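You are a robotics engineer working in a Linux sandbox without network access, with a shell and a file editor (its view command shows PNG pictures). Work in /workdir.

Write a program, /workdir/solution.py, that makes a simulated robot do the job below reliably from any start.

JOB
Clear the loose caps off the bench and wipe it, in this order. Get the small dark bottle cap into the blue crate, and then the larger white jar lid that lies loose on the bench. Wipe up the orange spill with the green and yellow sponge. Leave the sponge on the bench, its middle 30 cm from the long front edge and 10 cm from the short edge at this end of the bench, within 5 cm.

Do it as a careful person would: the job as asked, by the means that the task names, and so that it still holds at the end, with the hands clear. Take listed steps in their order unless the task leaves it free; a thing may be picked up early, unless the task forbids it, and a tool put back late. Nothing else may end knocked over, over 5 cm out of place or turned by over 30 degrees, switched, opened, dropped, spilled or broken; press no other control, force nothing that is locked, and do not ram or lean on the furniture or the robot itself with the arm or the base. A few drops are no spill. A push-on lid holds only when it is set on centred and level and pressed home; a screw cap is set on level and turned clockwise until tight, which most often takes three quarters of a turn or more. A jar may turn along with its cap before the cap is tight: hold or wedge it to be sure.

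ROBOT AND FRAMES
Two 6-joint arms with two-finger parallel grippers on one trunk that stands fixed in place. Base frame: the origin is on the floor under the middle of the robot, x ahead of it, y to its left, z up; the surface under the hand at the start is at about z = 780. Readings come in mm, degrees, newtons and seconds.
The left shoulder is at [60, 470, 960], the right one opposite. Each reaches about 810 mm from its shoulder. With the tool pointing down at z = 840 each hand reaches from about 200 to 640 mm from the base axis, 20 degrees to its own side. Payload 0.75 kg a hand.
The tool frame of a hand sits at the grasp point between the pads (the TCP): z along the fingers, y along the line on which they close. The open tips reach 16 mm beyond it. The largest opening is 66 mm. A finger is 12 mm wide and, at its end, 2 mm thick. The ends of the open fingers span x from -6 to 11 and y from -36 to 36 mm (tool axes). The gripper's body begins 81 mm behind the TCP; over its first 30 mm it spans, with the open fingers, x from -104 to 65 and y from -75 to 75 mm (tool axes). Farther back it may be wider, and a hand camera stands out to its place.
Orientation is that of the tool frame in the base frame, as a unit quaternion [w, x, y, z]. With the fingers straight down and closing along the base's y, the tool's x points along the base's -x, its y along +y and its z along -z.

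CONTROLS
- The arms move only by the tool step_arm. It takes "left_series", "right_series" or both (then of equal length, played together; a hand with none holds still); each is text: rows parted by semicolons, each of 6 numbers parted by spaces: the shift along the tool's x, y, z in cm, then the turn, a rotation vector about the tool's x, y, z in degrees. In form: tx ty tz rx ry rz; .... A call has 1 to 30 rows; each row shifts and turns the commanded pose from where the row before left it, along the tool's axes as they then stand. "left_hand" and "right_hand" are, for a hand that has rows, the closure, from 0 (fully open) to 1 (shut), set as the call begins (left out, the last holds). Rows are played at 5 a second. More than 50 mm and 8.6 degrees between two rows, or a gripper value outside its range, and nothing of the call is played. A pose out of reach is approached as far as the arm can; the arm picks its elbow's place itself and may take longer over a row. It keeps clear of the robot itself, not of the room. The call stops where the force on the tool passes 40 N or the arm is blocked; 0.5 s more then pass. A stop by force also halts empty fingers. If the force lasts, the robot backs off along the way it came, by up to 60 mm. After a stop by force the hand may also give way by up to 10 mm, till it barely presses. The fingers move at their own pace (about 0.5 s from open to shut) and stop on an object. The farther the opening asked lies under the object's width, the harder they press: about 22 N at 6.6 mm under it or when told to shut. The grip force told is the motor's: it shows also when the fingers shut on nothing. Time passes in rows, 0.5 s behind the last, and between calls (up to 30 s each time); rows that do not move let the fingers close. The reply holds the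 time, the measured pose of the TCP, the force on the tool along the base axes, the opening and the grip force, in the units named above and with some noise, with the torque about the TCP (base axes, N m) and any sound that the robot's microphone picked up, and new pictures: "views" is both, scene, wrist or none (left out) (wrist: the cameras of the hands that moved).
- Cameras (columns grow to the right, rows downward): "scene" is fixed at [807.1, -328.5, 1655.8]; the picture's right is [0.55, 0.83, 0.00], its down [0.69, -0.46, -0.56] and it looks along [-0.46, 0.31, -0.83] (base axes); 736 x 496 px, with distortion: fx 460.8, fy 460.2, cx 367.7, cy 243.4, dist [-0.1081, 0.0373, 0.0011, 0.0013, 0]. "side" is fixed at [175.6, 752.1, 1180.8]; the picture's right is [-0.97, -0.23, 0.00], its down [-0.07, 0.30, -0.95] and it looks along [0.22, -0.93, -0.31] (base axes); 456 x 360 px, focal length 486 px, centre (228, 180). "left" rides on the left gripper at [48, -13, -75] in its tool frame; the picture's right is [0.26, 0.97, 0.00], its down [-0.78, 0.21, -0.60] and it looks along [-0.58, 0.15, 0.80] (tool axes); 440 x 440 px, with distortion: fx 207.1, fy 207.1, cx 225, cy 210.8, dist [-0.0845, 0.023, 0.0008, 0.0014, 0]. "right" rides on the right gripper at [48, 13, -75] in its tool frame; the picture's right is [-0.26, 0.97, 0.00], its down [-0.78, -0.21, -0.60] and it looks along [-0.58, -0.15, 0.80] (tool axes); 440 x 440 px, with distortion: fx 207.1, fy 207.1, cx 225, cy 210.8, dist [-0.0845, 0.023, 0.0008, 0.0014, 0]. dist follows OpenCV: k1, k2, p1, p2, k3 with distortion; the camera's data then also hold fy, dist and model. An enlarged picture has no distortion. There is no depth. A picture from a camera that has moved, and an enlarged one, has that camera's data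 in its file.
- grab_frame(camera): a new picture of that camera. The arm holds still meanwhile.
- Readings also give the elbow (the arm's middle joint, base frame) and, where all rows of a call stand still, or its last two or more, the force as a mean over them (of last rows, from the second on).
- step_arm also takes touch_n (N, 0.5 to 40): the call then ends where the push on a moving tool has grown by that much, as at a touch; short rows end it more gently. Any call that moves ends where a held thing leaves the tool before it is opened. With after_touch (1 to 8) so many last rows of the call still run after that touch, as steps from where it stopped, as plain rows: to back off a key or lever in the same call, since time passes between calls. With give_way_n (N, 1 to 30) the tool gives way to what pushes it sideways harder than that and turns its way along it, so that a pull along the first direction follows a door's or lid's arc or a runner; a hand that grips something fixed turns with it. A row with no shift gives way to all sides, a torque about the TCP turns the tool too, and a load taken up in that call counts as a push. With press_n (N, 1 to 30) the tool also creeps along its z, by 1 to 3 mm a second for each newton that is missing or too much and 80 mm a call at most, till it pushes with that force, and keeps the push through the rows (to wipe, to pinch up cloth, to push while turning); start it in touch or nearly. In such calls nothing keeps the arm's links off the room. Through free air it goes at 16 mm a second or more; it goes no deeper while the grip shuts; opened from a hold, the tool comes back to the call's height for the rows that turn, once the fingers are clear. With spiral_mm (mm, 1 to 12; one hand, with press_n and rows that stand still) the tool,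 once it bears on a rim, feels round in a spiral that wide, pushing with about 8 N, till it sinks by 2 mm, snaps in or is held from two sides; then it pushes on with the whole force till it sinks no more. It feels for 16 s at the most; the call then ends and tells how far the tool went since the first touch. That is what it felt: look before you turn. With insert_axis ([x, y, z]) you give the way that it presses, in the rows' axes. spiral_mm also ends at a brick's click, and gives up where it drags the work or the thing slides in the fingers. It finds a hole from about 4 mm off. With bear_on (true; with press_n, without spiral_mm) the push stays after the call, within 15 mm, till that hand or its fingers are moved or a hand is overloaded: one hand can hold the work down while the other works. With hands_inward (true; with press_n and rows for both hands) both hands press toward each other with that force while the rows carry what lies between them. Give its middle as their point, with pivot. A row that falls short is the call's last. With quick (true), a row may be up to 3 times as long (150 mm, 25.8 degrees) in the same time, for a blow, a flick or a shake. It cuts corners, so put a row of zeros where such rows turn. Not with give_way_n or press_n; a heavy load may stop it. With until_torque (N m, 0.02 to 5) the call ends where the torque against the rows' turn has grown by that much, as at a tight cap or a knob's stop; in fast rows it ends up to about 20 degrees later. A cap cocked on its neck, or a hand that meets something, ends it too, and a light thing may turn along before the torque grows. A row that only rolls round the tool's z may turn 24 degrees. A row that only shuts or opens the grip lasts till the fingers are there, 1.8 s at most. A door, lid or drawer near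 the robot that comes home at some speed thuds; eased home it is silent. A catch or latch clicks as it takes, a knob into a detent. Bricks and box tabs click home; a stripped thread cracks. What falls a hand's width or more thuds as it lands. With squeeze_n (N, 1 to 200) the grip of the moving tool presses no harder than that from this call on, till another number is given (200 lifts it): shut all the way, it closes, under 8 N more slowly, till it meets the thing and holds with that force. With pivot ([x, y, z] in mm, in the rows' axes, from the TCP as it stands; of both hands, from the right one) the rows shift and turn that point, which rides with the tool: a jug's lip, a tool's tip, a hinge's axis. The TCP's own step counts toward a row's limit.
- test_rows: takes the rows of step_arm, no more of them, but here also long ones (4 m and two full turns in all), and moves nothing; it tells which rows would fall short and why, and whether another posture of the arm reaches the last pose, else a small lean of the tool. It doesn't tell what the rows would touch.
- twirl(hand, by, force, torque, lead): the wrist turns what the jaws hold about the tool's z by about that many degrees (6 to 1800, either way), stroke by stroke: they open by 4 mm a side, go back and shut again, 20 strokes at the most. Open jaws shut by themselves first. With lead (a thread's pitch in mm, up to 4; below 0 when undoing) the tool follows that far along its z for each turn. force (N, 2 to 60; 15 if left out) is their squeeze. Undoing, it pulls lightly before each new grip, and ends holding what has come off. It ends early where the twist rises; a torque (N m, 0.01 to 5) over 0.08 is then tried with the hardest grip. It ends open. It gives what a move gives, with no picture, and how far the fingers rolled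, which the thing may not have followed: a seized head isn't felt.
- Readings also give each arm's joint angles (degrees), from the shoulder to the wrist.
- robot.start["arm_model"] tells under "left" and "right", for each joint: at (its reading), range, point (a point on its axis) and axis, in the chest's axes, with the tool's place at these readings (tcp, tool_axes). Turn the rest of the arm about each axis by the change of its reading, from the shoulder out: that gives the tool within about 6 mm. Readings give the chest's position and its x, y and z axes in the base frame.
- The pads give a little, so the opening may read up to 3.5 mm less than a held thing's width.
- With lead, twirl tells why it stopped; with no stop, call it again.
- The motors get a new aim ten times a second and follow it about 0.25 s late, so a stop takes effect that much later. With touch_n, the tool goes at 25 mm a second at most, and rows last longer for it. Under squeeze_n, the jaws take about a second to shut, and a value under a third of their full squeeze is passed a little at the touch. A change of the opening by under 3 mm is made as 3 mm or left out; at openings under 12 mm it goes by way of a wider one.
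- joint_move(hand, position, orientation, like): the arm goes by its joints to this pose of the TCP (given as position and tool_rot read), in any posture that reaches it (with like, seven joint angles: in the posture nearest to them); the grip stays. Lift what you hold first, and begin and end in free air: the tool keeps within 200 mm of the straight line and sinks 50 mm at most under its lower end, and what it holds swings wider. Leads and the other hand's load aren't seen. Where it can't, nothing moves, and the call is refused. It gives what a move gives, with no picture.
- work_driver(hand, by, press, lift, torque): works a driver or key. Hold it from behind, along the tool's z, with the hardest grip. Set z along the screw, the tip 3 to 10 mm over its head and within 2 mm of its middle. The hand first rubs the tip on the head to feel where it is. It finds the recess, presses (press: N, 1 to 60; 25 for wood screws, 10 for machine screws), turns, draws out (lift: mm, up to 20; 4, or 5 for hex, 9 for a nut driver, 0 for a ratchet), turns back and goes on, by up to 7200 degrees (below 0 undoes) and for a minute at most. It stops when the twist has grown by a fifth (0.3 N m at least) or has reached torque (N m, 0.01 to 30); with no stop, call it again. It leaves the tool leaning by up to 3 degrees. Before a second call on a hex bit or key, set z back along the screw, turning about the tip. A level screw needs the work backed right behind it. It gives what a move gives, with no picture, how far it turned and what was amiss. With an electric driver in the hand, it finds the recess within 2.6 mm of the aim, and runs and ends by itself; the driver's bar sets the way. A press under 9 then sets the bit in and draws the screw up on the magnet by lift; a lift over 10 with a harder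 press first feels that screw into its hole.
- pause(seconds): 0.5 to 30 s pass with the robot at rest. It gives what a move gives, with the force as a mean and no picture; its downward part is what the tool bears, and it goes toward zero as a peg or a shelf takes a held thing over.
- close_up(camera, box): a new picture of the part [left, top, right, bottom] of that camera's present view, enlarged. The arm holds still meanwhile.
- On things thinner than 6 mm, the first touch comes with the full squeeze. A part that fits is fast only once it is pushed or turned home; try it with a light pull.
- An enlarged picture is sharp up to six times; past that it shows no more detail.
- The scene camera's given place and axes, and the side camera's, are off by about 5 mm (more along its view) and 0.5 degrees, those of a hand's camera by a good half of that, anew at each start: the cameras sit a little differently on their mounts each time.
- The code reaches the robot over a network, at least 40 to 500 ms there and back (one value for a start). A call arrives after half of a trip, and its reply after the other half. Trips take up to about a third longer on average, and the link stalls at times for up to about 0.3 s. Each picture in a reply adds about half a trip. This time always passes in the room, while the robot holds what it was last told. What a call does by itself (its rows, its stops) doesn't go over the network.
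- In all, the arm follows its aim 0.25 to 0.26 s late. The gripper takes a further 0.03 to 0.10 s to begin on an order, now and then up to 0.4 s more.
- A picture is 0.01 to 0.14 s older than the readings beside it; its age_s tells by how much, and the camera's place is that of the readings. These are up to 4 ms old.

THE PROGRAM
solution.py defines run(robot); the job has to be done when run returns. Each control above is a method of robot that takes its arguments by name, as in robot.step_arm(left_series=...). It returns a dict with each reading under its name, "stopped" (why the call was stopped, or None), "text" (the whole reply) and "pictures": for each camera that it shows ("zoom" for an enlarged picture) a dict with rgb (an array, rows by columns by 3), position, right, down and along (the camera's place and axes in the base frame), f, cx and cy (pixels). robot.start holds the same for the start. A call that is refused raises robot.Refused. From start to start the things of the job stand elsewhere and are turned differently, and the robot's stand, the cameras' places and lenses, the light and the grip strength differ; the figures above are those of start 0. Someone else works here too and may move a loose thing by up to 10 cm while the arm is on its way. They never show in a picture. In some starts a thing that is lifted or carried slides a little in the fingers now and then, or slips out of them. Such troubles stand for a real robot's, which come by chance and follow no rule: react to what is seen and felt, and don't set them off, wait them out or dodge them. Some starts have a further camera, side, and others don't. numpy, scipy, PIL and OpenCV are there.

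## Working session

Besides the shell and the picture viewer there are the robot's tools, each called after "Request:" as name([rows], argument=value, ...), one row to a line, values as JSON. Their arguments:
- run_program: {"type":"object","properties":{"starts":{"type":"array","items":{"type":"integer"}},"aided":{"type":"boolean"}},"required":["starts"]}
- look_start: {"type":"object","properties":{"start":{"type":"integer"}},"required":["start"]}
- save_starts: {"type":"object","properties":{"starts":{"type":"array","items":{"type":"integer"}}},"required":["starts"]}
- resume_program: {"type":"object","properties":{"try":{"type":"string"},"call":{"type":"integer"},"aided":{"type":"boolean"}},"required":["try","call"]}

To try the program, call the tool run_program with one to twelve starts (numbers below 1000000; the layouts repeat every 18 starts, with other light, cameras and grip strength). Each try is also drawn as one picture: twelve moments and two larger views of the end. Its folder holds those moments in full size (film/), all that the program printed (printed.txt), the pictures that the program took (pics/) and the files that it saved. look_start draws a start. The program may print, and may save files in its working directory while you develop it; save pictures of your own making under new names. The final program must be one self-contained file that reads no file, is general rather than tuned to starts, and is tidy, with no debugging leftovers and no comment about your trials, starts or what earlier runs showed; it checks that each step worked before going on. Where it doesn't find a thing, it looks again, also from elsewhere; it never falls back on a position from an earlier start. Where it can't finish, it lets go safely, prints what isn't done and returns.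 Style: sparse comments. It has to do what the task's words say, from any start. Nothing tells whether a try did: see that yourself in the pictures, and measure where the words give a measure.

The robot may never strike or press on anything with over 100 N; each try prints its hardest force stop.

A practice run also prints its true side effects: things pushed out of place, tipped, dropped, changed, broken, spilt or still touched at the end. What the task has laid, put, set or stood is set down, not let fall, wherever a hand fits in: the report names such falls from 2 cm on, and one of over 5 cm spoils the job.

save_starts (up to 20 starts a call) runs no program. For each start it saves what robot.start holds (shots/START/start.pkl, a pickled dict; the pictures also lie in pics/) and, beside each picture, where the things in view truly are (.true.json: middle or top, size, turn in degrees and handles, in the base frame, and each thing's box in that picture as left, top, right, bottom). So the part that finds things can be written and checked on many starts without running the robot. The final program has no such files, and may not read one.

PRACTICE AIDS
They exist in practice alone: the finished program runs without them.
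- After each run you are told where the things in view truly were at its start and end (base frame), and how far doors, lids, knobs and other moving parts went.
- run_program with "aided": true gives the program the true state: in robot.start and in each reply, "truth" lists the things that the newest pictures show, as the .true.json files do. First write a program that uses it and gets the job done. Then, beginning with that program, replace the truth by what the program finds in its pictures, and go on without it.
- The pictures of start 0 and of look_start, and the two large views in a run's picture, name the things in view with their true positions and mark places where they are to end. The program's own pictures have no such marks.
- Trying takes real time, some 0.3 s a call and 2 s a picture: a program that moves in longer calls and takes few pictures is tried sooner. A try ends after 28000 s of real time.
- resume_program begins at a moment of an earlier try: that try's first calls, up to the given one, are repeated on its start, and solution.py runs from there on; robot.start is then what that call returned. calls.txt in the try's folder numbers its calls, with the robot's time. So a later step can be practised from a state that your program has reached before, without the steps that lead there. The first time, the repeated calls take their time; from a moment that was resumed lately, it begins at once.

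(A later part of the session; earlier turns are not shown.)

```bash
cd /workdir; ls runs/002_start0 runs/002_start0/pics; cut -c1-700 runs/002_start0/printed.txt | grep -v '^chest\|^right_\|^left_\(elbow\|grip\|open\|mom\)' | head -130
```

```text
runs/002_start0:
calls.txt
film
film.png
log.pkl
pics
printed.txt
solution.py

runs/002_start0/pics:
000_left.json
000_left.png
000_right.json
000_right.png
000_scene.json
000_scene.png
000_side.json
000_side.png
004_zoom.json
004_zoom.png
005_zoom.json
005_zoom.png
006_zoom.json
006_zoom.png
008_scene.json
008_scene.png
034_left.json
034_left.png
034_scene.json
034_scene.png
035_zoom.json
035_zoom.png
056_zoom.json
056_zoom.png
058_zoom.json
058_zoom.png
>> step_arm {'left_series': '0 0 0 0 0 0;0 0 0 0 0 0'}
    1.1 [314.9, 161.8, 1065.3] [ 0.5  0.5 -0.1] [-1.4, 1.4, -1.0] 65.9 None
t: 1.1
left_position: [314.9, 161.8, 1065.3]
left_tool_rot: [-0.004, 0.001, 1.0, 0.004]
left_contact_force: [-1.4, 1.4, -1.0]
left_mean force: [-1.01, 0.69, -0.35]
left_joint angles: [50.4, 8.5, 0.0, 78.3, 0.1, 94.0, 50.3]
left joints allow a turn about the tool's z of: [220.0, -120.0]
>> step_arm {'left_series': '0 0 0 0 0 0;0 0 0 0 0 0'}
    2.5 [315.0, 161.8, 1065.3] [ 0.5  0.5 -0.1] [-1.6, 0.1, -0.2] 65.9 None
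>> step_arm {'left_series': '0 0 0 0 0 0;0 0 0 0 0 0'}
    3.8 [315.0, 161.8, 1065.3] [ 0.5  0.5 -0.1] [-0.5, 1.1, -0.4] 65.9 None
>> close_up {'camera': 'side', 'box': [150, 0, 330, 140]}
2.53 times; it has an f, cx and cy of its own {'position': array([ 175.6,  752.1, 1180.8]), 'right': array([-1. , -0.2,  0. ]), 'down': array([-0.1,  0.3, -1. ]), 'along': array([ 0.2, -0.9, -0.3]), 'f': 1230.5, 'cx': 197.6, 'cy': 456.0, 'age_s': 0.094} (360, 456, 3) dict_keys(['stopped', 'text', '2.53 times; it has an f, cx and cy of its own', 'truth', 'pictures'])
>> close_up {'camera': 'left', 'box': [110, 40, 330, 260]}
1.87 times; it has an f, cx and cy of its own {'position': array([ 267.5,  148.4, 1139.5]), 'right': array([-0.3,  1. ,  0. ]), 'down': array([0.8, 0.2, 0.6]), 'along': array([ 0.6,  0.2, -0.8]), 'f': 386.4, 'cx': 231.1, 'cy': 344.1, 'age_s': 0.027} (440, 440, 3)
>> close_up {'camera': 'scene', 'box': [210, 170, 540, 440]}
1.80 times; it has an f, cx and cy of its own {'position': array([ 807.1, -328.5, 1655.8]), 'right': array([0.6, 0.8, 0. ]), 'down': array([ 0.7, -0.5, -0.6]), 'along': array([-0.5,  0.3, -0.8]), 'f': 828.1, 'cx': 354.8, 'cy': 134.4, 'age_s': 0.086} (499, 736, 3)
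>> grab_frame {'camera': 'scene'}
taken
>> test_rows {'left_series': '-40 0 20 0 0 0'}
{'stopped': None, 'text': 'left hand would fall short: row 1 (row 1: the arm is stretched; short by 190.0 mm and 0.0 degrees; no clear posture reaches the last pose from here)', 'left hand would fall short': 'row 1 (row 1: the arm is stretched; short by 190.0 mm and 0.0 degrees; no clear posture reaches the last pose from here)', 'truth': [{'name': 'lid', 'centre': [350.0, -20.0, 788.0], 'size': [38.0, 38.0, 16.0], 'yaw': -90.0, 'tilt': 0, 'foot_top_z': [780.0, 796.0]}, {'name': 'sample crate', 'centre': [421.0, -221.0, 830.0], 'size': [225.0, 300.0, 100.0], 'yaw': -99.0, 'tilt': 0, 'foot_top_z': [780.0, 880.0]}, {'name': 'lid', 'centre': [490.0, -20.0, 787.0], 'size': [56.0, 56.0, 15.0], 'y
>> step_arm {'left_series': '0 -2 3 0 0 0;0 -2 3 0 0 0;0 -2 3 0 0 0;0 -2 3 0 0 0'}
    8.4 [315.0, 86.5, 949.3] [ 0.3  0.3 -0.2] [-5.4, 7.4, 0.9] 65.9 None
>> step_arm {'left_series': '0 0 0 0 0 0;0 0 0 0 0 0'}
    9.7 [315.1, 86.0, 947.9] [ 0.3  0.3 -0.2] [-4.7, 8.1, 1.5] 65.9 None
>> step_arm {'left_series': '0 2 -3 0 0 0;0 2 -3 0 0 0;0 2 -3 0 0 0;0 2 -3 0 0 0'}
    11.4 [315.7, 159.2, 1053.0] [ 1.6  1.4 -0. ] [-0.2, 0.0, -7.2] 65.9 None
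>> step_arm {'left_series': '0 -2 3 0 0 0;0 -2 3 0 0 0;0 -2 3 0 0 0;0 -2 3 0 0 0'}
    13.1 [314.3, 87.2, 948.3] [ 0.5  0.5 -0.1] [-7.0, 11.4, -0.8] 65.9 None
>> step_arm {'left_series': '0.2 0 0 0 0 0'}
    14.3 [313.5, 85.4, 947.3] [ 0.5  0.3 -0.1] [-3.5, 5.8, 1.9] 65.9 None
>> step_arm {'left_series': '0.2 0 0 0 0 0'}
    15.4 [312.1, 84.2, 947.2] [ 0.5  0.3 -0.1] [-1.9, 3.9, 0.6] 65.9 None
>> step_arm {'left_series': '0.2 0 0 0 0 0'}
    16.5 [310.6, 83.2, 947.0] [ 0.5  0.3 -0.1] [4.2, -3.8, 3.9] 65.9 None
>> step_arm {'left_series': '0.2 0 0 0 0 0'}
    17.6 [307.2, 83.1, 944.2] [ 0.6  0.5 -0.1] [5.4, -7.4, 5.6] 65.9 None
>> step_arm {'left_series': '-0.2 0 0 0 0 0'}
    18.7 [307.1, 83.2, 943.9] [ 0.7  0.5 -0.1] [-1.4, 1.8, 0.7] 65.9 None
>> step_arm {'left_series': '-0.2 0 0 0 0 0'}
    19.9 [307.4, 83.2, 944.0] [ 0.7  0.5 -0.1] [-8.3, 11.8, -3.6] 65.9 None
>> step_arm {'left_series': '-0.2 0 0 0 0 0'}
    21.0 [309.6, 83.3, 944.9] [ 0.5  0.5 -0. ] [-9.1, 13.7, -4.5] 65.9 None
>> step_arm {'left_series': '-0.2 0 0 0 0 0'}
    22.1 [312.1, 83.5, 947.0] [ 0.3  0.2 -0. ] [-10.4, 13.2, -3.7] 65.9 None
>> step_arm {'left_series': '0 0.2 0 0 0 0'}
    23.2 [312.9, 83.8, 947.1] [ 0.3  0.2 -0. ] [-1.7, 1.8, 2.6] 65.9 None
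>> step_arm {'left_series': '0 0.2 0 0 0 0'}
    24.3 [314.1, 85.5, 946.5] [ 0.3  0.5 -0. ] [4.4, -7.3, 4.3] 65.9 None
>> step_arm {'left_series': '0 0.2 0 0 0 0'}
    25.4 [313.5, 87.4, 943.6] [ 0.7  0.6 -0. ] [4.6, -10.0, 3.1] 65.9 None
>> step_arm {'left_series': '0 0.2 0 0 0 0'}
    26.6 [313.8, 89.4, 941.5] [ 1.   0.8 -0.1] [6.1, -12.6, 4.0] 65.9 None
>> step_arm {'left_series': '0 -0.2 0 0 0 0'}
    27.7 [313.9, 89.7, 941.0] [ 1.   0.8 -0. ] [-2.1, 2.3, -2.2] 65.9 None
>> step_arm {'left_series': '0 -0.2 0 0 0 0'}
    28.8 [314.5, 88.6, 942.6] [ 0.8  0.6 -0. ] [-7.2, 10.7, -4.7] 65.9 None
>> step_arm {'left_series': '0 -0.2 0 0 0 0'}
    29.9 [314.9, 86.6, 944.9] [ 0.5  0.5 -0.1] [-8.8, 13.8, -4.8] 65.9 None
>> step_arm {'left_series': '0 -0.2 0 0 0 0'}
    31.0 [314.9, 85.1, 946.6] [ 0.3  0.3 -0.1] [-8.9, 15.5, -3.5] 65.9 None
>> step_arm {'left_series': '0 0 3 0 0 0;0 0 3 0 0 0;0 0 3 0 0 0;0 0 3 0 0 0', 'views': 'both'}
    32.8 [317.0, 82.4, 832.8] [-0. -0. -0.] [3.2, -1.9, 5.0] 65.9 None
>> close_up {'camera': 'side', 'box': [100, 100, 330, 330]}
>> step_arm {'left_series': '0 0 0.3 0 0 0;0 0 0.3 0 0 0;0 0 0.3 0 0 0;0 0 0.3 0 0 0;0 0 ', 'touch_n': 4}
    37.7 [316.1, 83.0, 794.6] [ 0.1  0.1 -0.1] [-4.5, 7.4, 0.8] 65.9 stopped in row 15 (left hand): the force on the tool changed by as much as was asked; the commanded pose now lies on the row's line, as far along as the tool got
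t: 37.7
left_position: [316.1, 83.0, 794.6]
left_tool_rot: [-0.001, 0.001, 1.0, 0.001]
left_contact_force: [-4.5, 7.4, 0.8]
left_joint angles: [56.5, 35.3, 0.0, 90.7, 0.1, 54.2, 56.3]
left joints allow a turn about the tool's z of: [230.0, -120.0]
stopped in row 15 (left hand): the force on the tool changed by as much as was asked; the commanded pose now lies on the row's line, as far along as the tool got
>> step_arm {'left_series': '0 0 0 0 0 0;0 0 0 0 0 0'}
    39.0 [316.2, 83.0, 794.7] [ 0.1  0.1 -0.1] [-3.1, 3.8, -0.5] 65.9 None
>> step_arm {'left_series': '0 0 0.2 0 0 0'}
    40.1 [316.3, 82.9, 794.7] [ 0.1  0.1 -0.1] [-1.0, 2.5, 2.3] 65.9 None
>> step_arm {'left_series': '0 0 0.2 0 0 0'}
    41.2 [316.8, 82.5, 794.5] [-0.1 -0.   0. ] [-2.4, 2.5, 3.8] 65.9 None
>> step_arm {'left_series': '0 0 0.2 0 0 0'}
    42.3 [317.2, 82.1, 794.4] [-0.2 -0.1  0. ] [-1.8, 2.4, 6.3] 65.9 None
>> step_arm {'left_series': '0 0 0.2 0 0 0'}
    43.5 [317.3, 82.1, 794.4] [-0.2 -0.1  0. ] [-1.0, 2.0, 11.4] 65.9 None
>> step_arm {'left_series': '0 0 -0.2 0 0 0'}
    44.6 [317.3, 82.1, 794.4] [-0.2 -0.1  0.1] [-2.1, 2.4, 8.2] 65.9 None
>> step_arm {'left_series': '0 0 -0.2 0 0 0'}
    45.7 [317.3, 82.0, 794.4] [-0.2 -0.1  0.1] [-2.7, 3.1, 5.8] 65.9 None
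>> step_arm {'left_series': '0 0 -0.2 0 0 0'}
    46.8 [317.2, 82.1, 794.4] [-0.2 -0.1  0.1] [-1.4, 3.1, 4.0] 65.9 None
>> step_arm {'left_series': '0 0 -0.2 0 0 0'}
    48.0 [317.1, 82.2, 794.4] [-0.2 -0.   0.1] [-2.1, 2.8, -0.7] 65.9 None
>> step_arm {'left_series': '0 0 -0.2 0 0 0'}
    49.1 [316.8, 82.6, 794.4] [ 0.  -0.   0.1] [-0.7, 0.4, -0.8] 65.9 None
>> step_arm {'left_series': '0 0 -0.2 0 0 0'}
    50.2 [316.1, 83.6, 794.6] [0.2 0.2 0.1] [0.5, -0.9, -3.1] 65.9 None
>> step_arm {'left_series': '0 0 -0.2 0 0 0'}
    51.3 [315.8, 84.1, 794.7] [ 0.3  0.3 -0. ] [-0.5, -1.2, -2.7] 65.9 None
>> step_arm {'left_series': '0 0 -0.2 0 0 0'}
    52.4 [315.3, 85.0, 794.9] [ 0.6  0.5 -0. ] [0.0, -0.8, -5.8] 65.9 None
>> step_arm {'left_series': '0 0 -2 0 0 0;0 0 -2 0 0 0;0 0 -2 0 0 0'}
    54.0 [313.4, 86.6, 848.3] [ 1.3  1.  -0. ] [-0.5, 1.5, -8.1] 65.9 None
>> step_arm {'left_series': '0 0 0 0 0 15;0 0 0 0 0 15;0 0 0 0 0 15;0 0 0 0 0 15;0 0 0 0 '}
    56.1 [314.6, 86.2, 851.1] [  0.5   1.8 -89.2] [0.2, 0.1, -7.5] 65.9 None
>> close_up {'camera': 'side', 'box': [100, 50, 330, 280]}
>> step_arm {'left_series': '0 0 0 0 0 -15;0 0 0 0 0 -15;0 0 0 0 0 -15;0 0 0 0 0 -15;0 0 '}
    60.0 [315.2, 85.6, 852.4] [ 1.5 -0.4 89.3] [0.4, -2.0, -5.5] 65.9 None
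>> close_up {'camera': 'side', 'box': [100, 50, 330, 280]}
```

```bash
cd /workdir; cat > mont.py <<'E'
import sys
from PIL import Image
def mont(files,out,cols,h=None):
    I=[Image.open(f).convert('RGB') if isinstance(f,str) else Image.fromarray(f) for f in files]
    if h: I=[i.resize((int(i.width*h/i.height),h),Image.LANCZOS) for i in I]
    W=max(i.width for i in I);H=max(i.height for i in I)
    M=Image.new('RGB',(W*cols,H*((len(I)+cols-1)//cols)))
    for k,i in enumerate(I):M.paste(i,(W*(k%cols),H*(k//cols)))
    M.save(out)
if __name__=='__main__':
    mont(sys.argv[4:],sys.argv[1],int(sys.argv[2]),int(sys.argv[3]))
E
P=runs/002_start0/pics; python mont.py pics/a.png 3 440 $P/035_zoom.png $P/056_zoom.png $P/058_zoom.png $P/005_zoom.png $P/034_left.png $P/006_zoom.png; python -c "
from PIL import Image; import numpy as np
a=np.array(Image.open('pics/a.png'))/255.; Image.fromarray((a**.65*255).astype('uint8')).save('pics/a.png')"
```

```text
(no output)
```

View /workdir/pics/a.png

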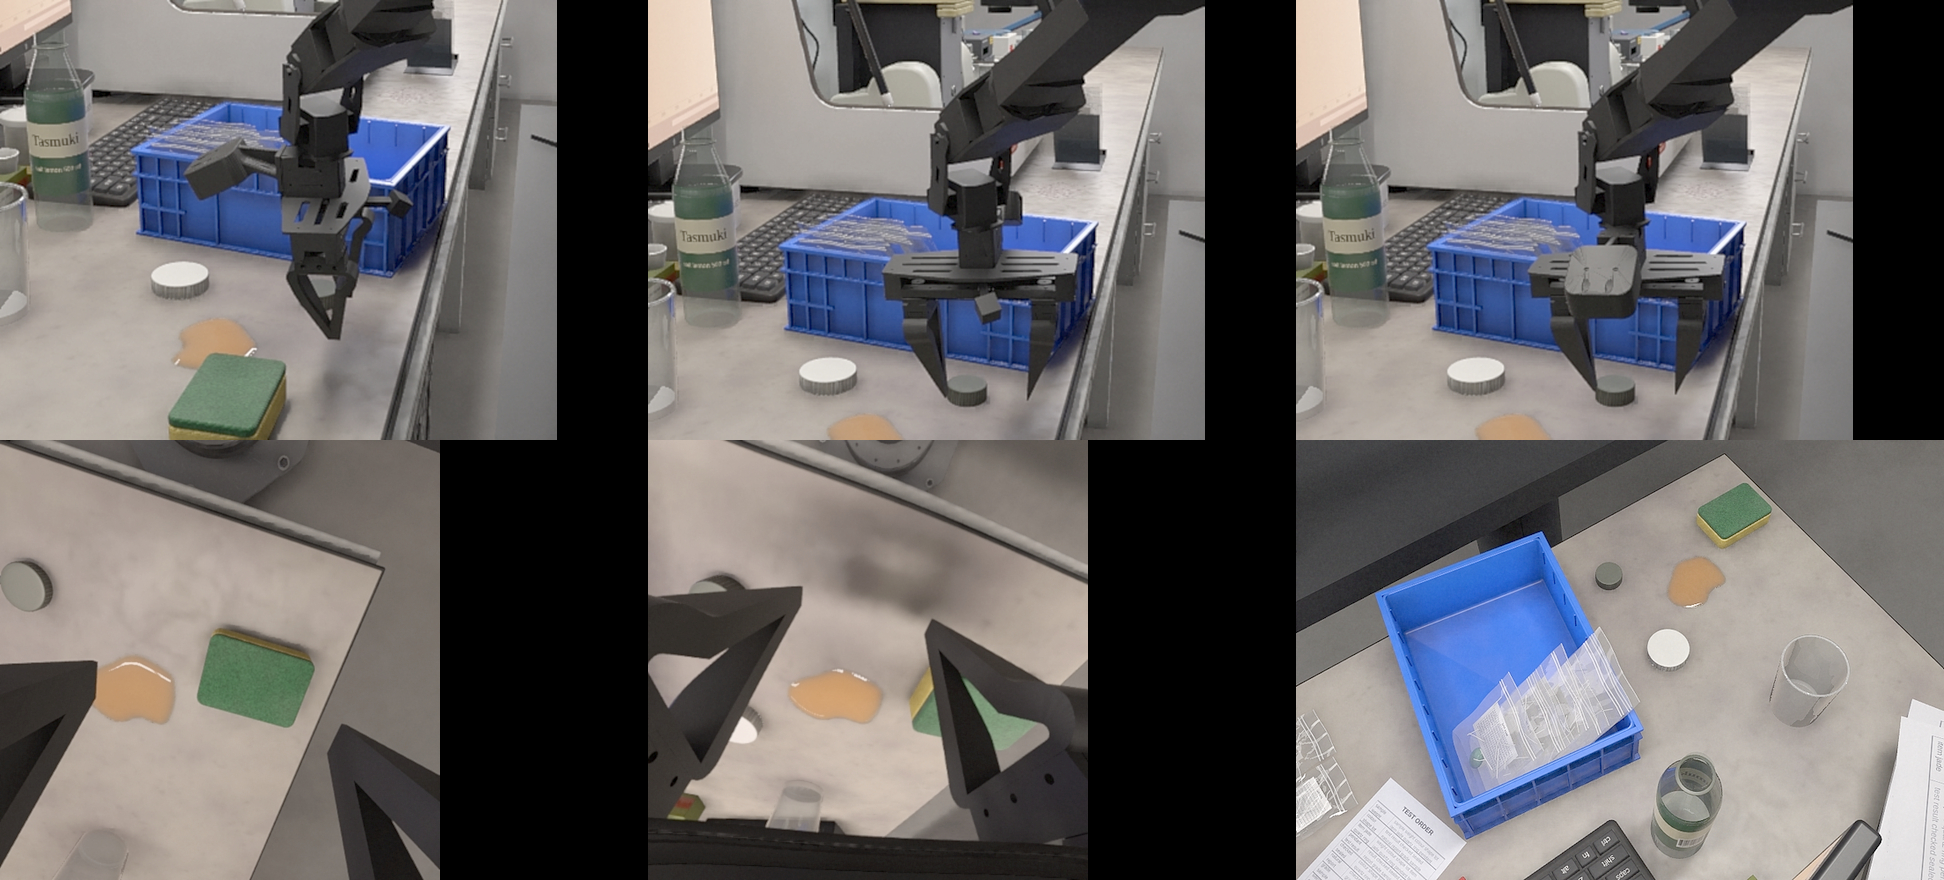

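```bash
mkdir -p /workdir/dev; cd /workdir; cat > dev/base0.py <<'E'
import numpy as np, pickle, cv2
from scipy.spatial.transform import Rotation as Ro
np.set_printoptions(precision=1,suppress=True,linewidth=160)
DOWN=np.diag([-1.,1,-1])
def rot(v): return Ro.from_rotvec(v,degrees=True).as_matrix()
def rv(R): return Ro.from_matrix(R).as_rotvec(degrees=True)
def att(yaw,pitch=0,roll=0): return rot([0,0,yaw])@rot([roll,0,0])@rot([0,pitch,0])@DOWN
LOG=[]
class Arm:
    def __init__(s,robot,side):
        s.robot,s.side=robot,side;s.take(robot.start);s.cp,s.cR=s.p.copy(),s.R.copy()
    def take(s,r):
        s.r=r;s.p=np.array(r[s.side+'_position']);s.R=Ro.from_quat(np.roll(r[s.side+'_tool_rot'],-1)).as_matrix()
        s.F=np.array(r.get(s.side+'_mean force',r[s.side+'_contact_force']));s.o=r[s.side+'_opening']
    def go(s,p=None,R=None,step=30,still=0,tag='',**k):
        p=s.cp if p is None else np.array(p,float);R=s.cR if R is None else R
        w=rv(s.cR.T@R);n=int(max(1,np.ceil(np.linalg.norm(p-s.cp)/step),np.ceil(np.linalg.norm(w)/8)))
        rows=[];Rk=s.cR
        for i in range(n):
            rows.append(np.r_[Rk.T@(p-s.cp)/n/10,w/n]);Rk=Rk@rot(w/n)
        rows+=[np.zeros(6)]*still
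        if 'hand' in k:k[s.side+'_hand']=k.pop('hand')
        for i in range(0,len(rows),30):
            r=s.robot.step_arm(**{s.side+'_series':';'.join(' '.join('%.4f'%v for v in x) for x in rows[i:i+30])},**k);s.take(r)
            if r['stopped']:
                d=p-s.cp;L=np.linalg.norm(d)
                if L>0:p=s.cp+d/L*((s.p-s.cp)@d/L)
                break
        s.cp,s.cR=p,R
        r['cmd']=(s.side,p,R);r['tag']=tag;LOG.append(r)
        print(s.side[0],tag,r['t'],'cmd',p,'err',s.p-p,rv(s.R@R.T),'F',s.F,'o',s.o,r[s.side+'_grip_force'],r['stopped'] or '')
        return r
def box_of(c,P,half):
    q=(np.array(P)-c['position'])@np.array([c['right'],c['down'],c['along']]).T
    u=c['f']*q[:2]/q[2]+[c['cx'],c['cy']];h=c['f']*half/q[2];H,W=c['rgb'].shape[:2]
    return [int(v) for v in np.clip(np.r_[u-h,u+h],0,[W,H,W,H])]
def zoom(robot,cam,P,half,tag='',arm=None):
    try:r=robot.close_up(camera=cam,box=box_of(robot.start['pictures'][cam],P,half))
    except robot.Refused as e: print(e);return
    r['tag']=tag
    if arm: r['pose']=(arm.p,arm.R)
    LOG.append(r)
def run(robot):
    LOG.clear();LOG.append(robot.start)
    try: main(robot)
    finally: pickle.dump(LOG,open('log.pkl','wb'))
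E
cat > dev/e2.py <<'E'
def main(robot):
    L,R=Arm(robot,'left'),Arm(robot,'right')
    L.go([300,380,1100],att(0))
    c=[t for t in robot.start['truth'] if 'crate' in t['name']][0]['centre']
    x,y=c[0],c[1]+90
    for p,a in [((x,y,1080),(0,)),((x,y,1080),(-60,)),((x,y,1080),(60,)),((x,y,1080),(120,)),((x,y,1080),(180,)),((x,y,1080),(90,20)),((x,y,1080),(0,20)),((x-100,y-100,1080),(0,0)),((x-90,y+70,1000),(0,0)),((x+20,y+80,1030),(45,-15)),((x-90,y+70,940),(0,0)),((x-50,y-80,960),(0,0))]:
        R.go(p,att(*a),still=2,views='wrist',tag='cal')
    R.go([300,-300,1100],att(0))
    for p,a in [((380,130,1080),(0,)),((380,130,1080),(60,)),((380,130,1080),(-60,)),((380,130,1080),(-120,)),((380,130,1080),(-180,)),((380,130,1080),(0,20)),((450,130,1020),(0,10)),((420,130,950),(0,0))]:
        L.go(p,att(*a),still=2,views='wrist',tag='cal')
    for yaw in (0,45,90,-45,-90,-135,-180):
        L.go((330,230,930),att(yaw),still=2,views='wrist',tag='geo')
        zoom(robot,'side',L.p+[0,0,90],135,'geo',L)
E
cat dev/base0.py dev/e2.py > solution.py
```

```text
(no output)
```

Request:
run_program(starts=[8,1,15,11], aided=true)

```text
start 8: the program ran to its end; ended at 75 s after 36 calls; force stops 0; side effects: sponge was laid on the spill, not wiped over it; picture: runs/003_start8/film.png
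truly, at the start (base frame, mm): lid middle [350.0, -20.0, 788.0], turned -90.0 degrees; sample crate middle [421.0, -221.0, 830.0], turned -99.0 degrees; lid middle [490.0, -20.0, 787.0], turned -90.0 degrees; sponge middle [447.0, 179.0, 796.0]; lab bench middle [727.0, -1615.0, 390.0], turned -90.0 degrees; sample bag middle [505.0, -167.0, 845.0], turned -9.0 degrees; sample bag middle [509.0, -182.0, 848.0], turned -9.0 degrees; sample bag middle [498.0, -216.0, 845.0], turned -9.0 degrees; sample bag middle [512.0, -205.0, 841.0], turned -9.0 degrees; sample bag middle [500.0, -240.0, 837.0], turned -9.0 degrees; sample bag middle [504.0, -253.0, 842.0], turned -9.0 degrees; sample bag middle [489.0, -274.0, 836.0], turned -9.0 degrees; drinking glass middle [639.0, 71.0, 838.0], turned -90.0 degrees; drink bottle middle [636.0, -121.0, 892.0], turned 173.0 degrees
truly, at the end (base frame, mm): lid middle [350.0, -20.0, 788.0], turned -90.0 degrees; sample crate middle [421.0, -221.0, 830.0], turned -99.0 degrees; lid middle [490.0, -20.0, 787.0], turned -90.0 degrees; sponge middle [447.0, 179.0, 796.0]; lab bench middle [727.0, -1615.0, 390.0], turned -90.0 degrees; sample bag middle [505.0, -167.0, 845.0], turned -9.0 degrees; sample bag middle [509.0, -182.0, 848.0], turned -9.0 degrees; drinking glass middle [639.0, 71.0, 838.0], turned -90.0 degrees; sample bag middle [498.0, -216.0, 845.0], turned -9.0 degrees; sample bag middle [512.0, -205.0, 841.0], turned -9.0 degrees; sample bag middle [500.0, -240.0, 837.0], turned -9.0 degrees; drink bottle middle [636.0, -121.0, 892.0], turned 173.0 degrees; sample bag middle [504.0, -253.0, 842.0], turned -9.0 degrees; sample bag middle [489.0, -274.0, 836.0], turned -9.0 degrees; cotton wad middle [793.0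, -148.0, 824.0]; silica gel packet middle [604.0, -412.0, 783.0], turned -84.0 degrees
md [ 421. -131. 1080.] err [-0.4 -2.2  4. ] [ 5.9  4.6 30. ] F [ -8.8 -10.   -4.6] o 66.1 0.1 
r cal 20.9 cmd [ 421. -131. 1080.] err [-1.3 -2.4  2.5] [  8.9  -0.8 118.1] F [-5.5 -6.9 -3.4] o 66.1 0.1 
r cal 21.9 cmd [ 321. -231. 1080.] err [105.9  96.1  -5.8] [-10.5  11.5 118.1] F [3.3 4.9 2.8] o 66.1 0.1 
r cal 24.6 cmd [ 331.  -61. 1000.] err [ -51.8 -164.2    2.5] [-10.8  12.  117.8] F [ 9.6 12.2  2.2] o 66.1 0.1 
r cal 27.0 cmd [ 441.  -51. 1030.] err [-225.6  -81.2  -15. ] [-11.2  10.3 117.5] F [ -6.6 -13.   -5.4] o 66.1 0.1 
r cal 29.4 cmd [331. -61. 940.] err [ -52.5 -175.     4.8] [-10.   12.  118.3] F [ 8.4 12.7  0.3] o 66.1 0.1 
r cal 31.9 cmd [ 371. -211.  960.] err [19.2 82.3 -5.4] [-10.2  10.4 118.2] F [-12.4 -14.2  -3.8] o 66.1 0.1 
r  33.6 cmd [ 300. -300. 1100.] err [149.  177.  -64.7] [-10.5  10.1 117.9] F [ -9.3 -10.4  -2.5] o 66.1 0.0 
l cal 36.5 cmd [ 380.  130. 1080.] err [-0.4  1.3  3.3] [-0.1  0.  -0.1] F [-14.3  15.5 -12.3] o 66.1 0.1 
l cal 39.3 cmd [ 380.  130. 1080.] err [-0.9  0.6  3.5] [-0.3 -0.  -0.3] F [-10.7  11.   -6.6] o 66.1 0.0 
l cal 43.5 cmd [ 380.  130. 1080.] err [0.  0.5 2.5] [-0.1 -0.2  0.5] F [ 1.7 -0.6  3.5] o 66.1 0.2 
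l cal 46.3 cmd [ 380.  130. 1080.] err [-0.1  0.6  2.3] [-0.1 -0.1  0.3] F [-11.2  11.9  -8.7] o 66.1 0.1 
l cal 49.1 cmd [ 380.  130. 1080.] err [-0.2  0.5  2.2] [-0.1 -0.1  0.5] F [-1.8  1.9  0.8] o 66.1 0.0 
l cal 52.1 cmd [ 380.  130. 1080.] err [-1.4  0.7  2. ] [ -17.5   -0.2 -100. ] F [-19.4  21.2 -14.8] o 66.1 0.0 
l cal 54.4 cmd [ 450.  130. 1020.] err [-93.8 -78.6  19.7] [ -17.7   -0.4 -100.4] F [-10.2  17.1  -2.2] o 66.1 0.0 
l cal 56.2 cmd [420. 130. 950.] err [-72.3 -61.3   0.6] [-17.3   1.7 -99.3] F [ 15.4 -17.8   2.1] o 66.1 0.0 
l geo 58.4 cmd [330. 230. 930.] err [121.  -96.5 -20.3] [-17.8  -0.3 -99.5] F [-19.   12.9  -3.5] o 66.1 0.0 
l geo 61.1 cmd [330. 230. 930.] err [122.  -97.  -20.8] [-17.8  -0.3 -99.9] F [-15.9  10.9  -1.9] o 66.1 0.1 
l geo 63.9 cmd [330. 230. 930.] err [122.7 -96.4 -20.5] [ -17.7   -0.3 -100. ] F [-10.9   7.1  -1. ] o 66.1 0.1 
l geo 68.8 cmd [330. 230. 930.] err [123.4 -96.7 -20.9] [-17.7  -0.3 -99.6] F [-13.    8.6  -1.6] o 66.1 0.1 
l geo 71.4 cmd [330. 230. 930.] err [123.8 -96.7 -21.2] [-17.8  -0.4 -99.6] F [ 1.4 -1.4  1.6] o 66.1 0.1 
l geo 73.3 cmd [330. 230. 930.] err [123.7 -96.5 -21.4] [-16.2   3.8 -72.1] F [-8.   5.7 -2.3] o 66.1 0.1 
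l geo 74.6 cmd [330. 230. 930.] err [123.3 -96.6 -21.3] [-12.8   9.2 -27.6] F [-16.3  11.8  -2.9] o 66.1 0.1

start 1: the program ran to its end; ended at 74 s after 36 calls; force stops 1, the hardest at 40 N; side effects: sponge was laid on the spill, not wiped over it; picture: runs/003_start1/film.png
truly, at the start (base frame, mm): lid middle [350.0, -20.0, 788.0], turned -90.0 degrees; sample crate middle [421.0, -221.0, 830.0], turned -99.0 degrees; lid middle [490.0, -20.0, 787.0], turned -90.0 degrees; sponge middle [387.0, 220.0, 796.0]; lab bench middle [727.0, -1615.0, 390.0], turned -90.0 degrees; sample bag middle [505.0, -167.0, 845.0], turned -9.0 degrees; sample bag middle [509.0, -182.0, 848.0], turned -9.0 degrees; sample bag middle [498.0, -216.0, 845.0], turned -9.0 degrees; sample bag middle [512.0, -205.0, 841.0], turned -9.0 degrees; sample bag middle [500.0, -240.0, 837.0], turned -9.0 degrees; sample bag middle [504.0, -253.0, 842.0], turned -9.0 degrees; sample bag middle [489.0, -274.0, 836.0], turned -9.0 degrees; drinking glass middle [639.0, 71.0, 838.0], turned -90.0 degrees
truly, at the end (base frame, mm): lid middle [350.0, -20.0, 788.0], turned -90.0 degrees; sample crate middle [421.0, -221.0, 830.0], turned -99.0 degrees; lid middle [490.0, -20.0, 787.0], turned -90.0 degrees; sponge middle [387.0, 220.0, 796.0]; lab bench middle [727.0, -1615.0, 390.0], turned -90.0 degrees; sample bag middle [505.0, -167.0, 845.0], turned -9.0 degrees; sample bag middle [509.0, -182.0, 848.0], turned -9.0 degrees; drinking glass middle [639.0, 71.0, 838.0], turned -90.0 degrees; sample bag middle [498.0, -216.0, 845.0], turned -9.0 degrees; sample bag middle [512.0, -205.0, 841.0], turned -9.0 degrees; sample bag middle [500.0, -240.0, 837.0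], turned -9.0 degrees; sample bag middle [504.0, -253.0, 842.0], turned -9.0 degrees; sample bag middle [489.0, -274.0, 836.0], turned -9.0 degrees; drink bottle middle [669.0, -135.0, 892.0], turned -37.0 degrees; cotton wad middle [793.0, -147.0, 824.0]; silica gel packet middle [604.0, -412.0, 783.0], turned -84.0 degrees
o 66.1 0.0 
r cal 21.5 cmd [ 321. -231. 1080.] err [104.7  95.2   2.1] [-10.6  10.2 118. ] F [-5.9 -6.2 -1.6] o 66.1 0.1 
r cal 24.2 cmd [ 331.  -61. 1000.] err [ -52.3 -163.8    2.5] [-10.6  12.1 117.9] F [ 9.8 12.5  3.2] o 66.1 0.1 
r cal 26.6 cmd [ 441.  -51. 1030.] err [-228.1  -80.5  -16.9] [-10.8  10.3 117.7] F [ -7.3 -14.4  -6.3] o 66.1 0.0 
r cal 29.0 cmd [331. -61. 940.] err [ -50.5 -174.5    3.7] [-10.1  11.8 118.3] F [ 9.2 13.2  0.5] o 66.1 0.1 
r cal 31.3 cmd [ 371. -211.  960.] err [18.3 84.2 -8.1] [-10.4  10.5 117.9] F [-13.2 -15.2  -4.1] o 66.1 0.1 
r  33.0 cmd [ 300. -300. 1100.] err [146.8 177.4 -69.6] [ -9.8  11.3 118. ] F [ -9.8 -10.4  -4.9] o 66.1 0.1 
l cal 35.9 cmd [ 380.  130. 1080.] err [-0.3  2.   2.2] [-0.3  0.1  0. ] F [-13.8  15.2 -11.4] o 66.1 0.0 
l cal 38.7 cmd [ 380.  130. 1080.] err [-0.1  1.6  1.8] [-0.2  0.  -0.2] F [-5.1  5.8 -3.2] o 66.1 0.0 
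l cal 42.9 cmd [ 380.  130. 1080.] err [0.1 1.3 1.9] [-0.3 -0.1  0.3] F [-13.4  14.3  -9.9] o 66.1 0.1 
l cal 45.7 cmd [ 380.  130. 1080.] err [1.2 0.2 0.9] [-0.2 -0.1  0.4] F [ 6.8 -6.8  7.4] o 66.1 0.1 
l cal 48.5 cmd [ 380.  130. 1080.] err [1.3 0.  0. ] [-0.1 -0.1  0.3] F [ 5.3 -5.   5.7] o 66.1 0.0 
l cal 51.5 cmd [ 380.  130. 1080.] err [ 6.2 -5.8  0.5] [ -18.4   -3.  -104.3] F [ 10.1 -10.9   5.6] o 66.1 0.1 stopped in row 12 (left hand): the force on the tool passed its limit at 40 N (the readings are from after the stop); the commanded pose is now the measured one
l cal 53.5 cmd [ 450.  130. 1020.] err [-94.6 -82.2  21.7] [ -17.8   -2.6 -104.8] F [-6.8  9.7 -2.6] o 66.1 0.0 
l cal 55.3 cmd [420. 130. 950.] err [-71.3 -67.9   6. ] [ -18.1   -0.9 -104.8] F [ 15.8 -19.    2. ] o 66.1 0.1 
l geo 57.5 cmd [330. 230. 930.] err [ 130.  -115.5  -13.2] [ -18.5   -2.9 -104.9] F [-20.   14.4  -3.7] o 66.1 0.0 
l geo 60.2 cmd [330. 230. 930.] err [ 130.9 -115.1  -13.2] [ -18.3   -3.  -105.3] F [-13.8   9.1  -1.7] o 66.1 0.2 
l geo 62.8 cmd [330. 230. 930.] err [ 131.3 -114.7  -13.2] [ -18.2   -3.  -105.1] F [-14.7  10.7  -1.4] o 66.1 0.1 
l geo 67.7 cmd [330. 230. 930.] err [ 132.3 -114.8  -15.1] [ -18.2   -3.  -104.6] F [-3.2  2.   0.5] o 66.1 0.1 
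l geo 70.3 cmd [330. 230. 930.] err [ 131.4 -114.8  -15.4] [ -18.4   -2.8 -104.4] F [-10.3   7.6  -2.2] o 66.1 0.1 
l geo 72.0 cmd [330. 230. 930.] err [ 131.5 -115.4  -13.8] [-17.    2.  -73.6] F [-16.3  13.4  -3.8] o 66.1 0.1 
l geo 73.4 cmd [330. 230. 930.] err [ 132.2 -116.2  -11. ] [-14.1   7.8 -29.3] F [-21.1  15.7  -4. ] o 66.1 0.0

start 15: the program ran to its end; ended at 71 s after 36 calls; force stops 0; side effects: sponge was laid on the spill, not wiped over it; picture: runs/003_start15/film.png
truly, at the start (base frame, mm): lid middle [350.0, 30.0, 788.0], turned -90.0 degrees; sample crate middle [421.0, -171.0, 830.0], turned -99.0 degrees; lid middle [490.0, 30.0, 787.0], turned -90.0 degrees; sponge middle [483.0, 242.0, 796.0]; lab bench middle [727.0, -1565.0, 390.0], turned -90.0 degrees; sample bag middle [505.0, -117.0, 845.0], turned -9.0 degrees; sample bag middle [509.0, -132.0, 848.0], turned -9.0 degrees; sample bag middle [498.0, -166.0, 845.0], turned -9.0 degrees; sample bag middle [512.0, -155.0, 841.0], turned -9.0 degrees; sample bag middle [500.0, -190.0, 837.0], turned -9.0 degrees; sample bag middle [504.0, -203.0, 842.0], turned -9.0 degrees; sample bag middle [489.0, -224.0, 836.0], turned -9.0 degrees; drinking glass middle [639.0, 121.0, 838.0], turned -90.0 degrees; drink bottle middle [669.0, 6.0, 892.0], turned 119.0 degrees
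truly, at the end (base frame, mm): lid middle [350.0, 30.0, 788.0], turned -90.0 degrees; sample crate middle [421.0, -171.0, 830.0], turned -99.0 degrees; lid middle [490.0, 30.0, 787.0], turned -90.0 degrees; sponge middle [483.0, 242.0, 796.0]; lab bench middle [727.0, -1565.0, 390.0], turned -90.0 degrees; drinking glass middle [639.0, 121.0, 838.0], turned -90.0 degrees; sample bag middle [505.0, -117.0, 845.0], turned -9.0 degrees; sample bag middle [509.0, -132.0, 848.0], turned -9.0 degrees; sample bag middle [498.0, -166.0, 845.0], turned -9.0 degrees; sample bag middle [512.0, -155.0, 841.0], turned -9.0 degrees; sample bag middle [500.0, -190.0, 837.0], turned -9.0 degrees; sample bag middle [504.0, -203.0, 842.0], turned -9.0 degrees; drink bottle middle [669.0, 6.0, 892.0], turned 119.0 degrees; sample bag middle [489.0, -224.0, 836.0], turned -9.0 degrees; log pad middle [909.0, 170.0, 882.0], turned -59.0 degrees; test report middle [916.0, 168.0, 886.0], its own corners [[737.0, 161.0, 886.0], [867.0, -4.0, 886.0], [1095.0, 174.0, 886.0], [966.0, 340.0, 886.0]], 100% lying open
md [ 421.  -81. 1080.] err [-29.3  -0.6   4. ] [13.4 12.8 74.5] F [-0.6 -2.5 -0.6] o 66.1 0.1 
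r cal 18.9 cmd [ 421.  -81. 1080.] err [-29.3  -0.5   3.9] [ 24.5  -1.  161.8] F [ 0.8 -0.1  2.4] o 66.1 0.0 
r cal 19.9 cmd [ 321. -181. 1080.] err [70.3 99.   3.2] [ -3.8   3.5 163.8] F [-3.5 -4.  -1. ] o 66.1 0.1 
r cal 22.7 cmd [ 331.  -11. 1000.] err [   6.2 -234.2    3.4] [ -2.3   4.6 163.7] F [11.4 10.5  3.4] o 66.1 0.0 
r cal 25.0 cmd [ 441.   -1. 1030.] err [-214.9 -222.3   -2.4] [ -2.6   5.6 163.5] F [-0.5 -1.6 -8.4] o 66.1 0.0 
r cal 27.4 cmd [331. -11. 940.] err [   5.  -237.7   15.4] [ -3.8   2.7 164.1] F [1.7 1.4 6.1] o 66.1 0.0 
r cal 29.8 cmd [ 371. -161.  960.] err [-31.   63.   -0.1] [ -3.6   3.6 163.8] F [-10.1 -14.4  -4. ] o 66.1 0.0 
r  31.6 cmd [ 300. -300. 1100.] err [ 86.5 259.8 -76.9] [ -3.    4.3 163.8] F [-10.3 -11.9  -4.1] o 66.1 0.1 
l cal 34.5 cmd [ 380.  130. 1080.] err [-0.3  0.8  4.1] [-0.2  0.1 -0.1] F [-15.7  17.1 -12.8] o 66.1 0.1 
l cal 37.3 cmd [ 380.  130. 1080.] err [-1.   0.1  3.4] [-0.1  0.1 -0.3] F [-8.4  8.6 -5.6] o 66.1 0.0 
l cal 41.5 cmd [ 380.  130. 1080.] err [-1.   0.4  2.2] [-0.1  0.1  0.1] F [-5.5  6.  -3.2] o 66.1 0.0 
l cal 44.3 cmd [ 380.  130. 1080.] err [-0.5  0.1  2.2] [0.  0.  0.1] F [-5.1  5.8 -3.1] o 66.1 0.0 
l cal 47.1 cmd [ 380.  130. 1080.] err [-0.6 -0.1  1.9] [-0.1  0.1 -0. ] F [-4.7  4.6 -2.2] o 66.1 0.1 
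l cal 49.9 cmd [ 380.  130. 1080.] err [-2.6 -0.1  3.3] [ -19.6    0.1 -110.3] F [-23.6  24.6 -16.3] o 66.1 0.1 
l cal 50.9 cmd [ 450.  130. 1020.] err [-72.6  -0.2  63.2] [  -9.9    6.7 -111.6] F [-22.   24.  -15.3] o 66.1 0.1 
l cal 52.7 cmd [420. 130. 950.] err [-38.6  26.2  51.6] [ -10.1    8.1 -110.3] F [ 15.8 -15.2   6.1] o 66.1 0.0 
l geo 54.9 cmd [330. 230. 930.] err [167.  -23.7  41.3] [ -10.1    6.5 -110.2] F [-26.7  14.3  -8.4] o 66.1 0.1 
l geo 57.6 cmd [330. 230. 930.] err [167.7 -23.2  40.6] [ -10.1    6.5 -110.6] F [-7.5  4.1 -0. ] o 66.1 0.0 
l geo 60.3 cmd [330. 230. 930.] err [168.1 -22.8  40.5] [  -9.9    6.5 -110.4] F [-18.1   9.9  -4.1] o 66.1 0.0 
l geo 65.2 cmd [330. 230. 930.] err [169.  -22.9  40. ] [ -10.1    6.6 -110.1] F [-4.6  2.6  0.8] o 66.1 0.0 
l geo 67.9 cmd [330. 230. 930.] err [169.6 -22.9  39.2] [  -9.9    6.5 -110. ] F [-0.6  0.5  1.4] o 66.1 0.1 
l geo 69.1 cmd [330. 230. 930.] err [169.3 -22.8  39.1] [ -6.4   8.8 -69.5] F [-4.1  2.8 -0.2] o 66.1 0.1 
l geo 70.4 cmd [330. 230. 930.] err [169.3 -23.4  39.2] [ -2.4  10.1 -24.6] F [-0.9  1.   0.9] o 66.1 0.1

start 11: the program ran to its end; ended at 86 s after 36 calls; force stops 4, the hardest at 40 N; side effects: sponge was laid on the spill, not wiped over it; picture: runs/003_start11/film.png
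truly, at the start (base frame, mm): lid middle [350.0, -20.0, 788.0], turned -90.0 degrees; sample crate middle [421.0, -221.0, 830.0], turned -99.0 degrees; lid middle [490.0, -20.0, 787.0], turned -90.0 degrees; sponge middle [476.0, 187.0, 796.0]; lab bench middle [727.0, -1615.0, 390.0], turned -90.0 degrees; sample bag middle [505.0, -167.0, 845.0], turned -9.0 degrees; sample bag middle [509.0, -182.0, 848.0], turned -9.0 degrees; sample bag middle [498.0, -216.0, 845.0], turned -9.0 degrees; sample bag middle [512.0, -205.0, 841.0], turned -9.0 degrees; sample bag middle [500.0, -240.0, 837.0], turned -9.0 degrees; sample bag middle [504.0, -253.0, 842.0], turned -9.0 degrees; sample bag middle [489.0, -274.0, 836.0], turned -9.0 degrees; drink bottle middle [607.0, -27.0, 892.0], turned 149.0 degrees
truly, at the end (base frame, mm): lid middle [350.0, -20.0, 788.0], turned -90.0 degrees; sample crate middle [421.0, -221.0, 830.0], turned -99.0 degrees; lid middle [490.0, -20.0, 787.0], turned -90.0 degrees; sponge middle [476.0, 187.0, 796.0]; lab bench middle [727.0, -1615.0, 390.0], turned -90.0 degrees; sample bag middle [509.0, -182.0, 848.0], turned -9.0 degrees; sample bag middle [505.0, -167.0, 845.0], turned -9.0 degrees; sample bag middle [512.0, -205.0, 841.0], turned -9.0 degrees; sample bag middle [495.0, -223.0, 841.0], turned -9.0 degrees; sample bag middle [497.0, -249.0, 834.0], turned -9.0 degrees; sample bag middle [501.0, -263.0, 839.0], turned -9.0 degrees; sample bag middle [485.0, -283.0, 834.0], turned -9.0 degrees; drink bottle middle [607.0, -27.0, 892.0], turned 149.0 degrees; drinking glass middle [639.0, 71.0, 838.0], turned -90.0 degrees; silica gel packet middle [604.0, -412.0, 783.0], turned -84.0 degrees; sample cup middle [795.0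, -210.0, 825.0], turned -90.0 degrees
0 0.1 stopped in row 2 (right hand): the force on the tool passed its limit at 40 N (the readings are from after the stop); the commanded pose is now the measured one
r cal 27.7 cmd [ 331.  -61. 1000.] err [ 145.5 -179.7    9.1] [-12.1   2.5 124.1] F [19.  13.1  4.9] o 66.0 0.0 
r cal 30.4 cmd [ 441.  -51. 1030.] err [ -39.4 -107.7   -0.2] [-13.3   1.6 123.5] F [-16.7 -15.1  -9.3] o 66.0 0.0 
r cal 33.0 cmd [331. -61. 940.] err [ 154.8 -188.2    8.5] [-12.    2.8 124.7] F [17.  10.8  1.9] o 66.0 0.0 
r cal 35.2 cmd [ 371. -211.  960.] err [183.2  46.9  20. ] [-13.1   0.8 123.9] F [-12.2  -8.9  -2.2] o 66.0 0.1 
r  38.5 cmd [ 418.2 -151.9  867. ] err [110.4 -29.6  37.2] [ -4.4  17.4 124.7] F [25.3 18.9 -0.6] o 66.0 0.1 stopped in row 2 (right hand): the force on the tool passed its limit at 40 N (the readings are from after the stop); the commanded pose is now the measured one
l cal 41.5 cmd [ 380.  130. 1080.] err [ 0.   1.2 -0.5] [ 0.   0.5 -0.1] F [-14.3  15.3 -11.1] o 66.0 0.1 
l cal 44.7 cmd [ 380.  130. 1080.] err [ 0.1  1.1 -0.3] [-0.   0.5 -0.5] F [-5.2  4.7 -2.2] o 66.0 0.1 
l cal 49.2 cmd [ 380.  130. 1080.] err [-0.2  1.2  1. ] [ 0.1  0.4 -0. ] F [-0.2  0.5  2.5] o 66.0 0.0 
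l cal 52.3 cmd [ 380.  130. 1080.] err [-0.2  1.1  0.8] [-0.   0.5  0. ] F [-9.3  9.8 -6.7] o 66.0 0.1 
l cal 55.4 cmd [ 380.  130. 1080.] err [-0.2  0.9  0.3] [0.1 0.5 0.2] F [ 5.9 -6.5  7.8] o 66.0 0.0 
l cal 58.6 cmd [ 380.  130. 1080.] err [-2.5  1.5 -0.9] [-17.3  -0.1 -96.8] F [-20.8  20.6 -14.1] o 66.0 0.0 
l cal 60.9 cmd [ 450.  130. 1020.] err [-88.9 -76.   15.8] [-17.    0.6 -96. ] F [-15.8  20.3  -8.7] o 66.0 0.0 
l cal 63.0 cmd [420. 130. 950.] err [-71.7 -60.9  -2.8] [-16.9   2.3 -96.3] F [ 15.  -18.2   1.3] o 66.0 0.0 
l geo 65.5 cmd [330. 230. 930.] err [118.4 -89.9 -23.4] [-17.4   0.4 -96.4] F [-17.4  11.8  -2. ] o 66.0 0.0 
l geo 68.8 cmd [330. 230. 930.] err [120.5 -90.  -23.1] [-17.5   0.1 -96.5] F [-7.4  4.8  0.7] o 66.0 0.1 
l geo 72.1 cmd [330. 230. 930.] err [121.1 -89.4 -23.7] [-17.5   0.2 -96.8] F [-6.   4.5  1.6] o 66.0 0.0 
l geo 77.7 cmd [330. 230. 930.] err [121.6 -89.5 -24.6] [-17.4   0.3 -96.3] F [ 0.4 -0.2  1.6] o 66.0 0.1 
l geo 80.9 cmd [330. 230. 930.] err [121.2 -89.2 -24.7] [-17.4   0.6 -96.2] F [-4.4  3.2  0.9] o 66.0 0.1 
l geo 83.4 cmd [330. 230. 930.] err [121.1 -88.9 -25.2] [-15.9   4.  -71.5] F [-14.5  11.1  -3.6] o 66.0 0.0 
l geo 85.2 cmd [330. 230. 930.] err [120.6 -89.9 -24.2] [-12.2   9.4 -27. ] F [-14.8  11.4  -3.7] o 66.0 0.0
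```

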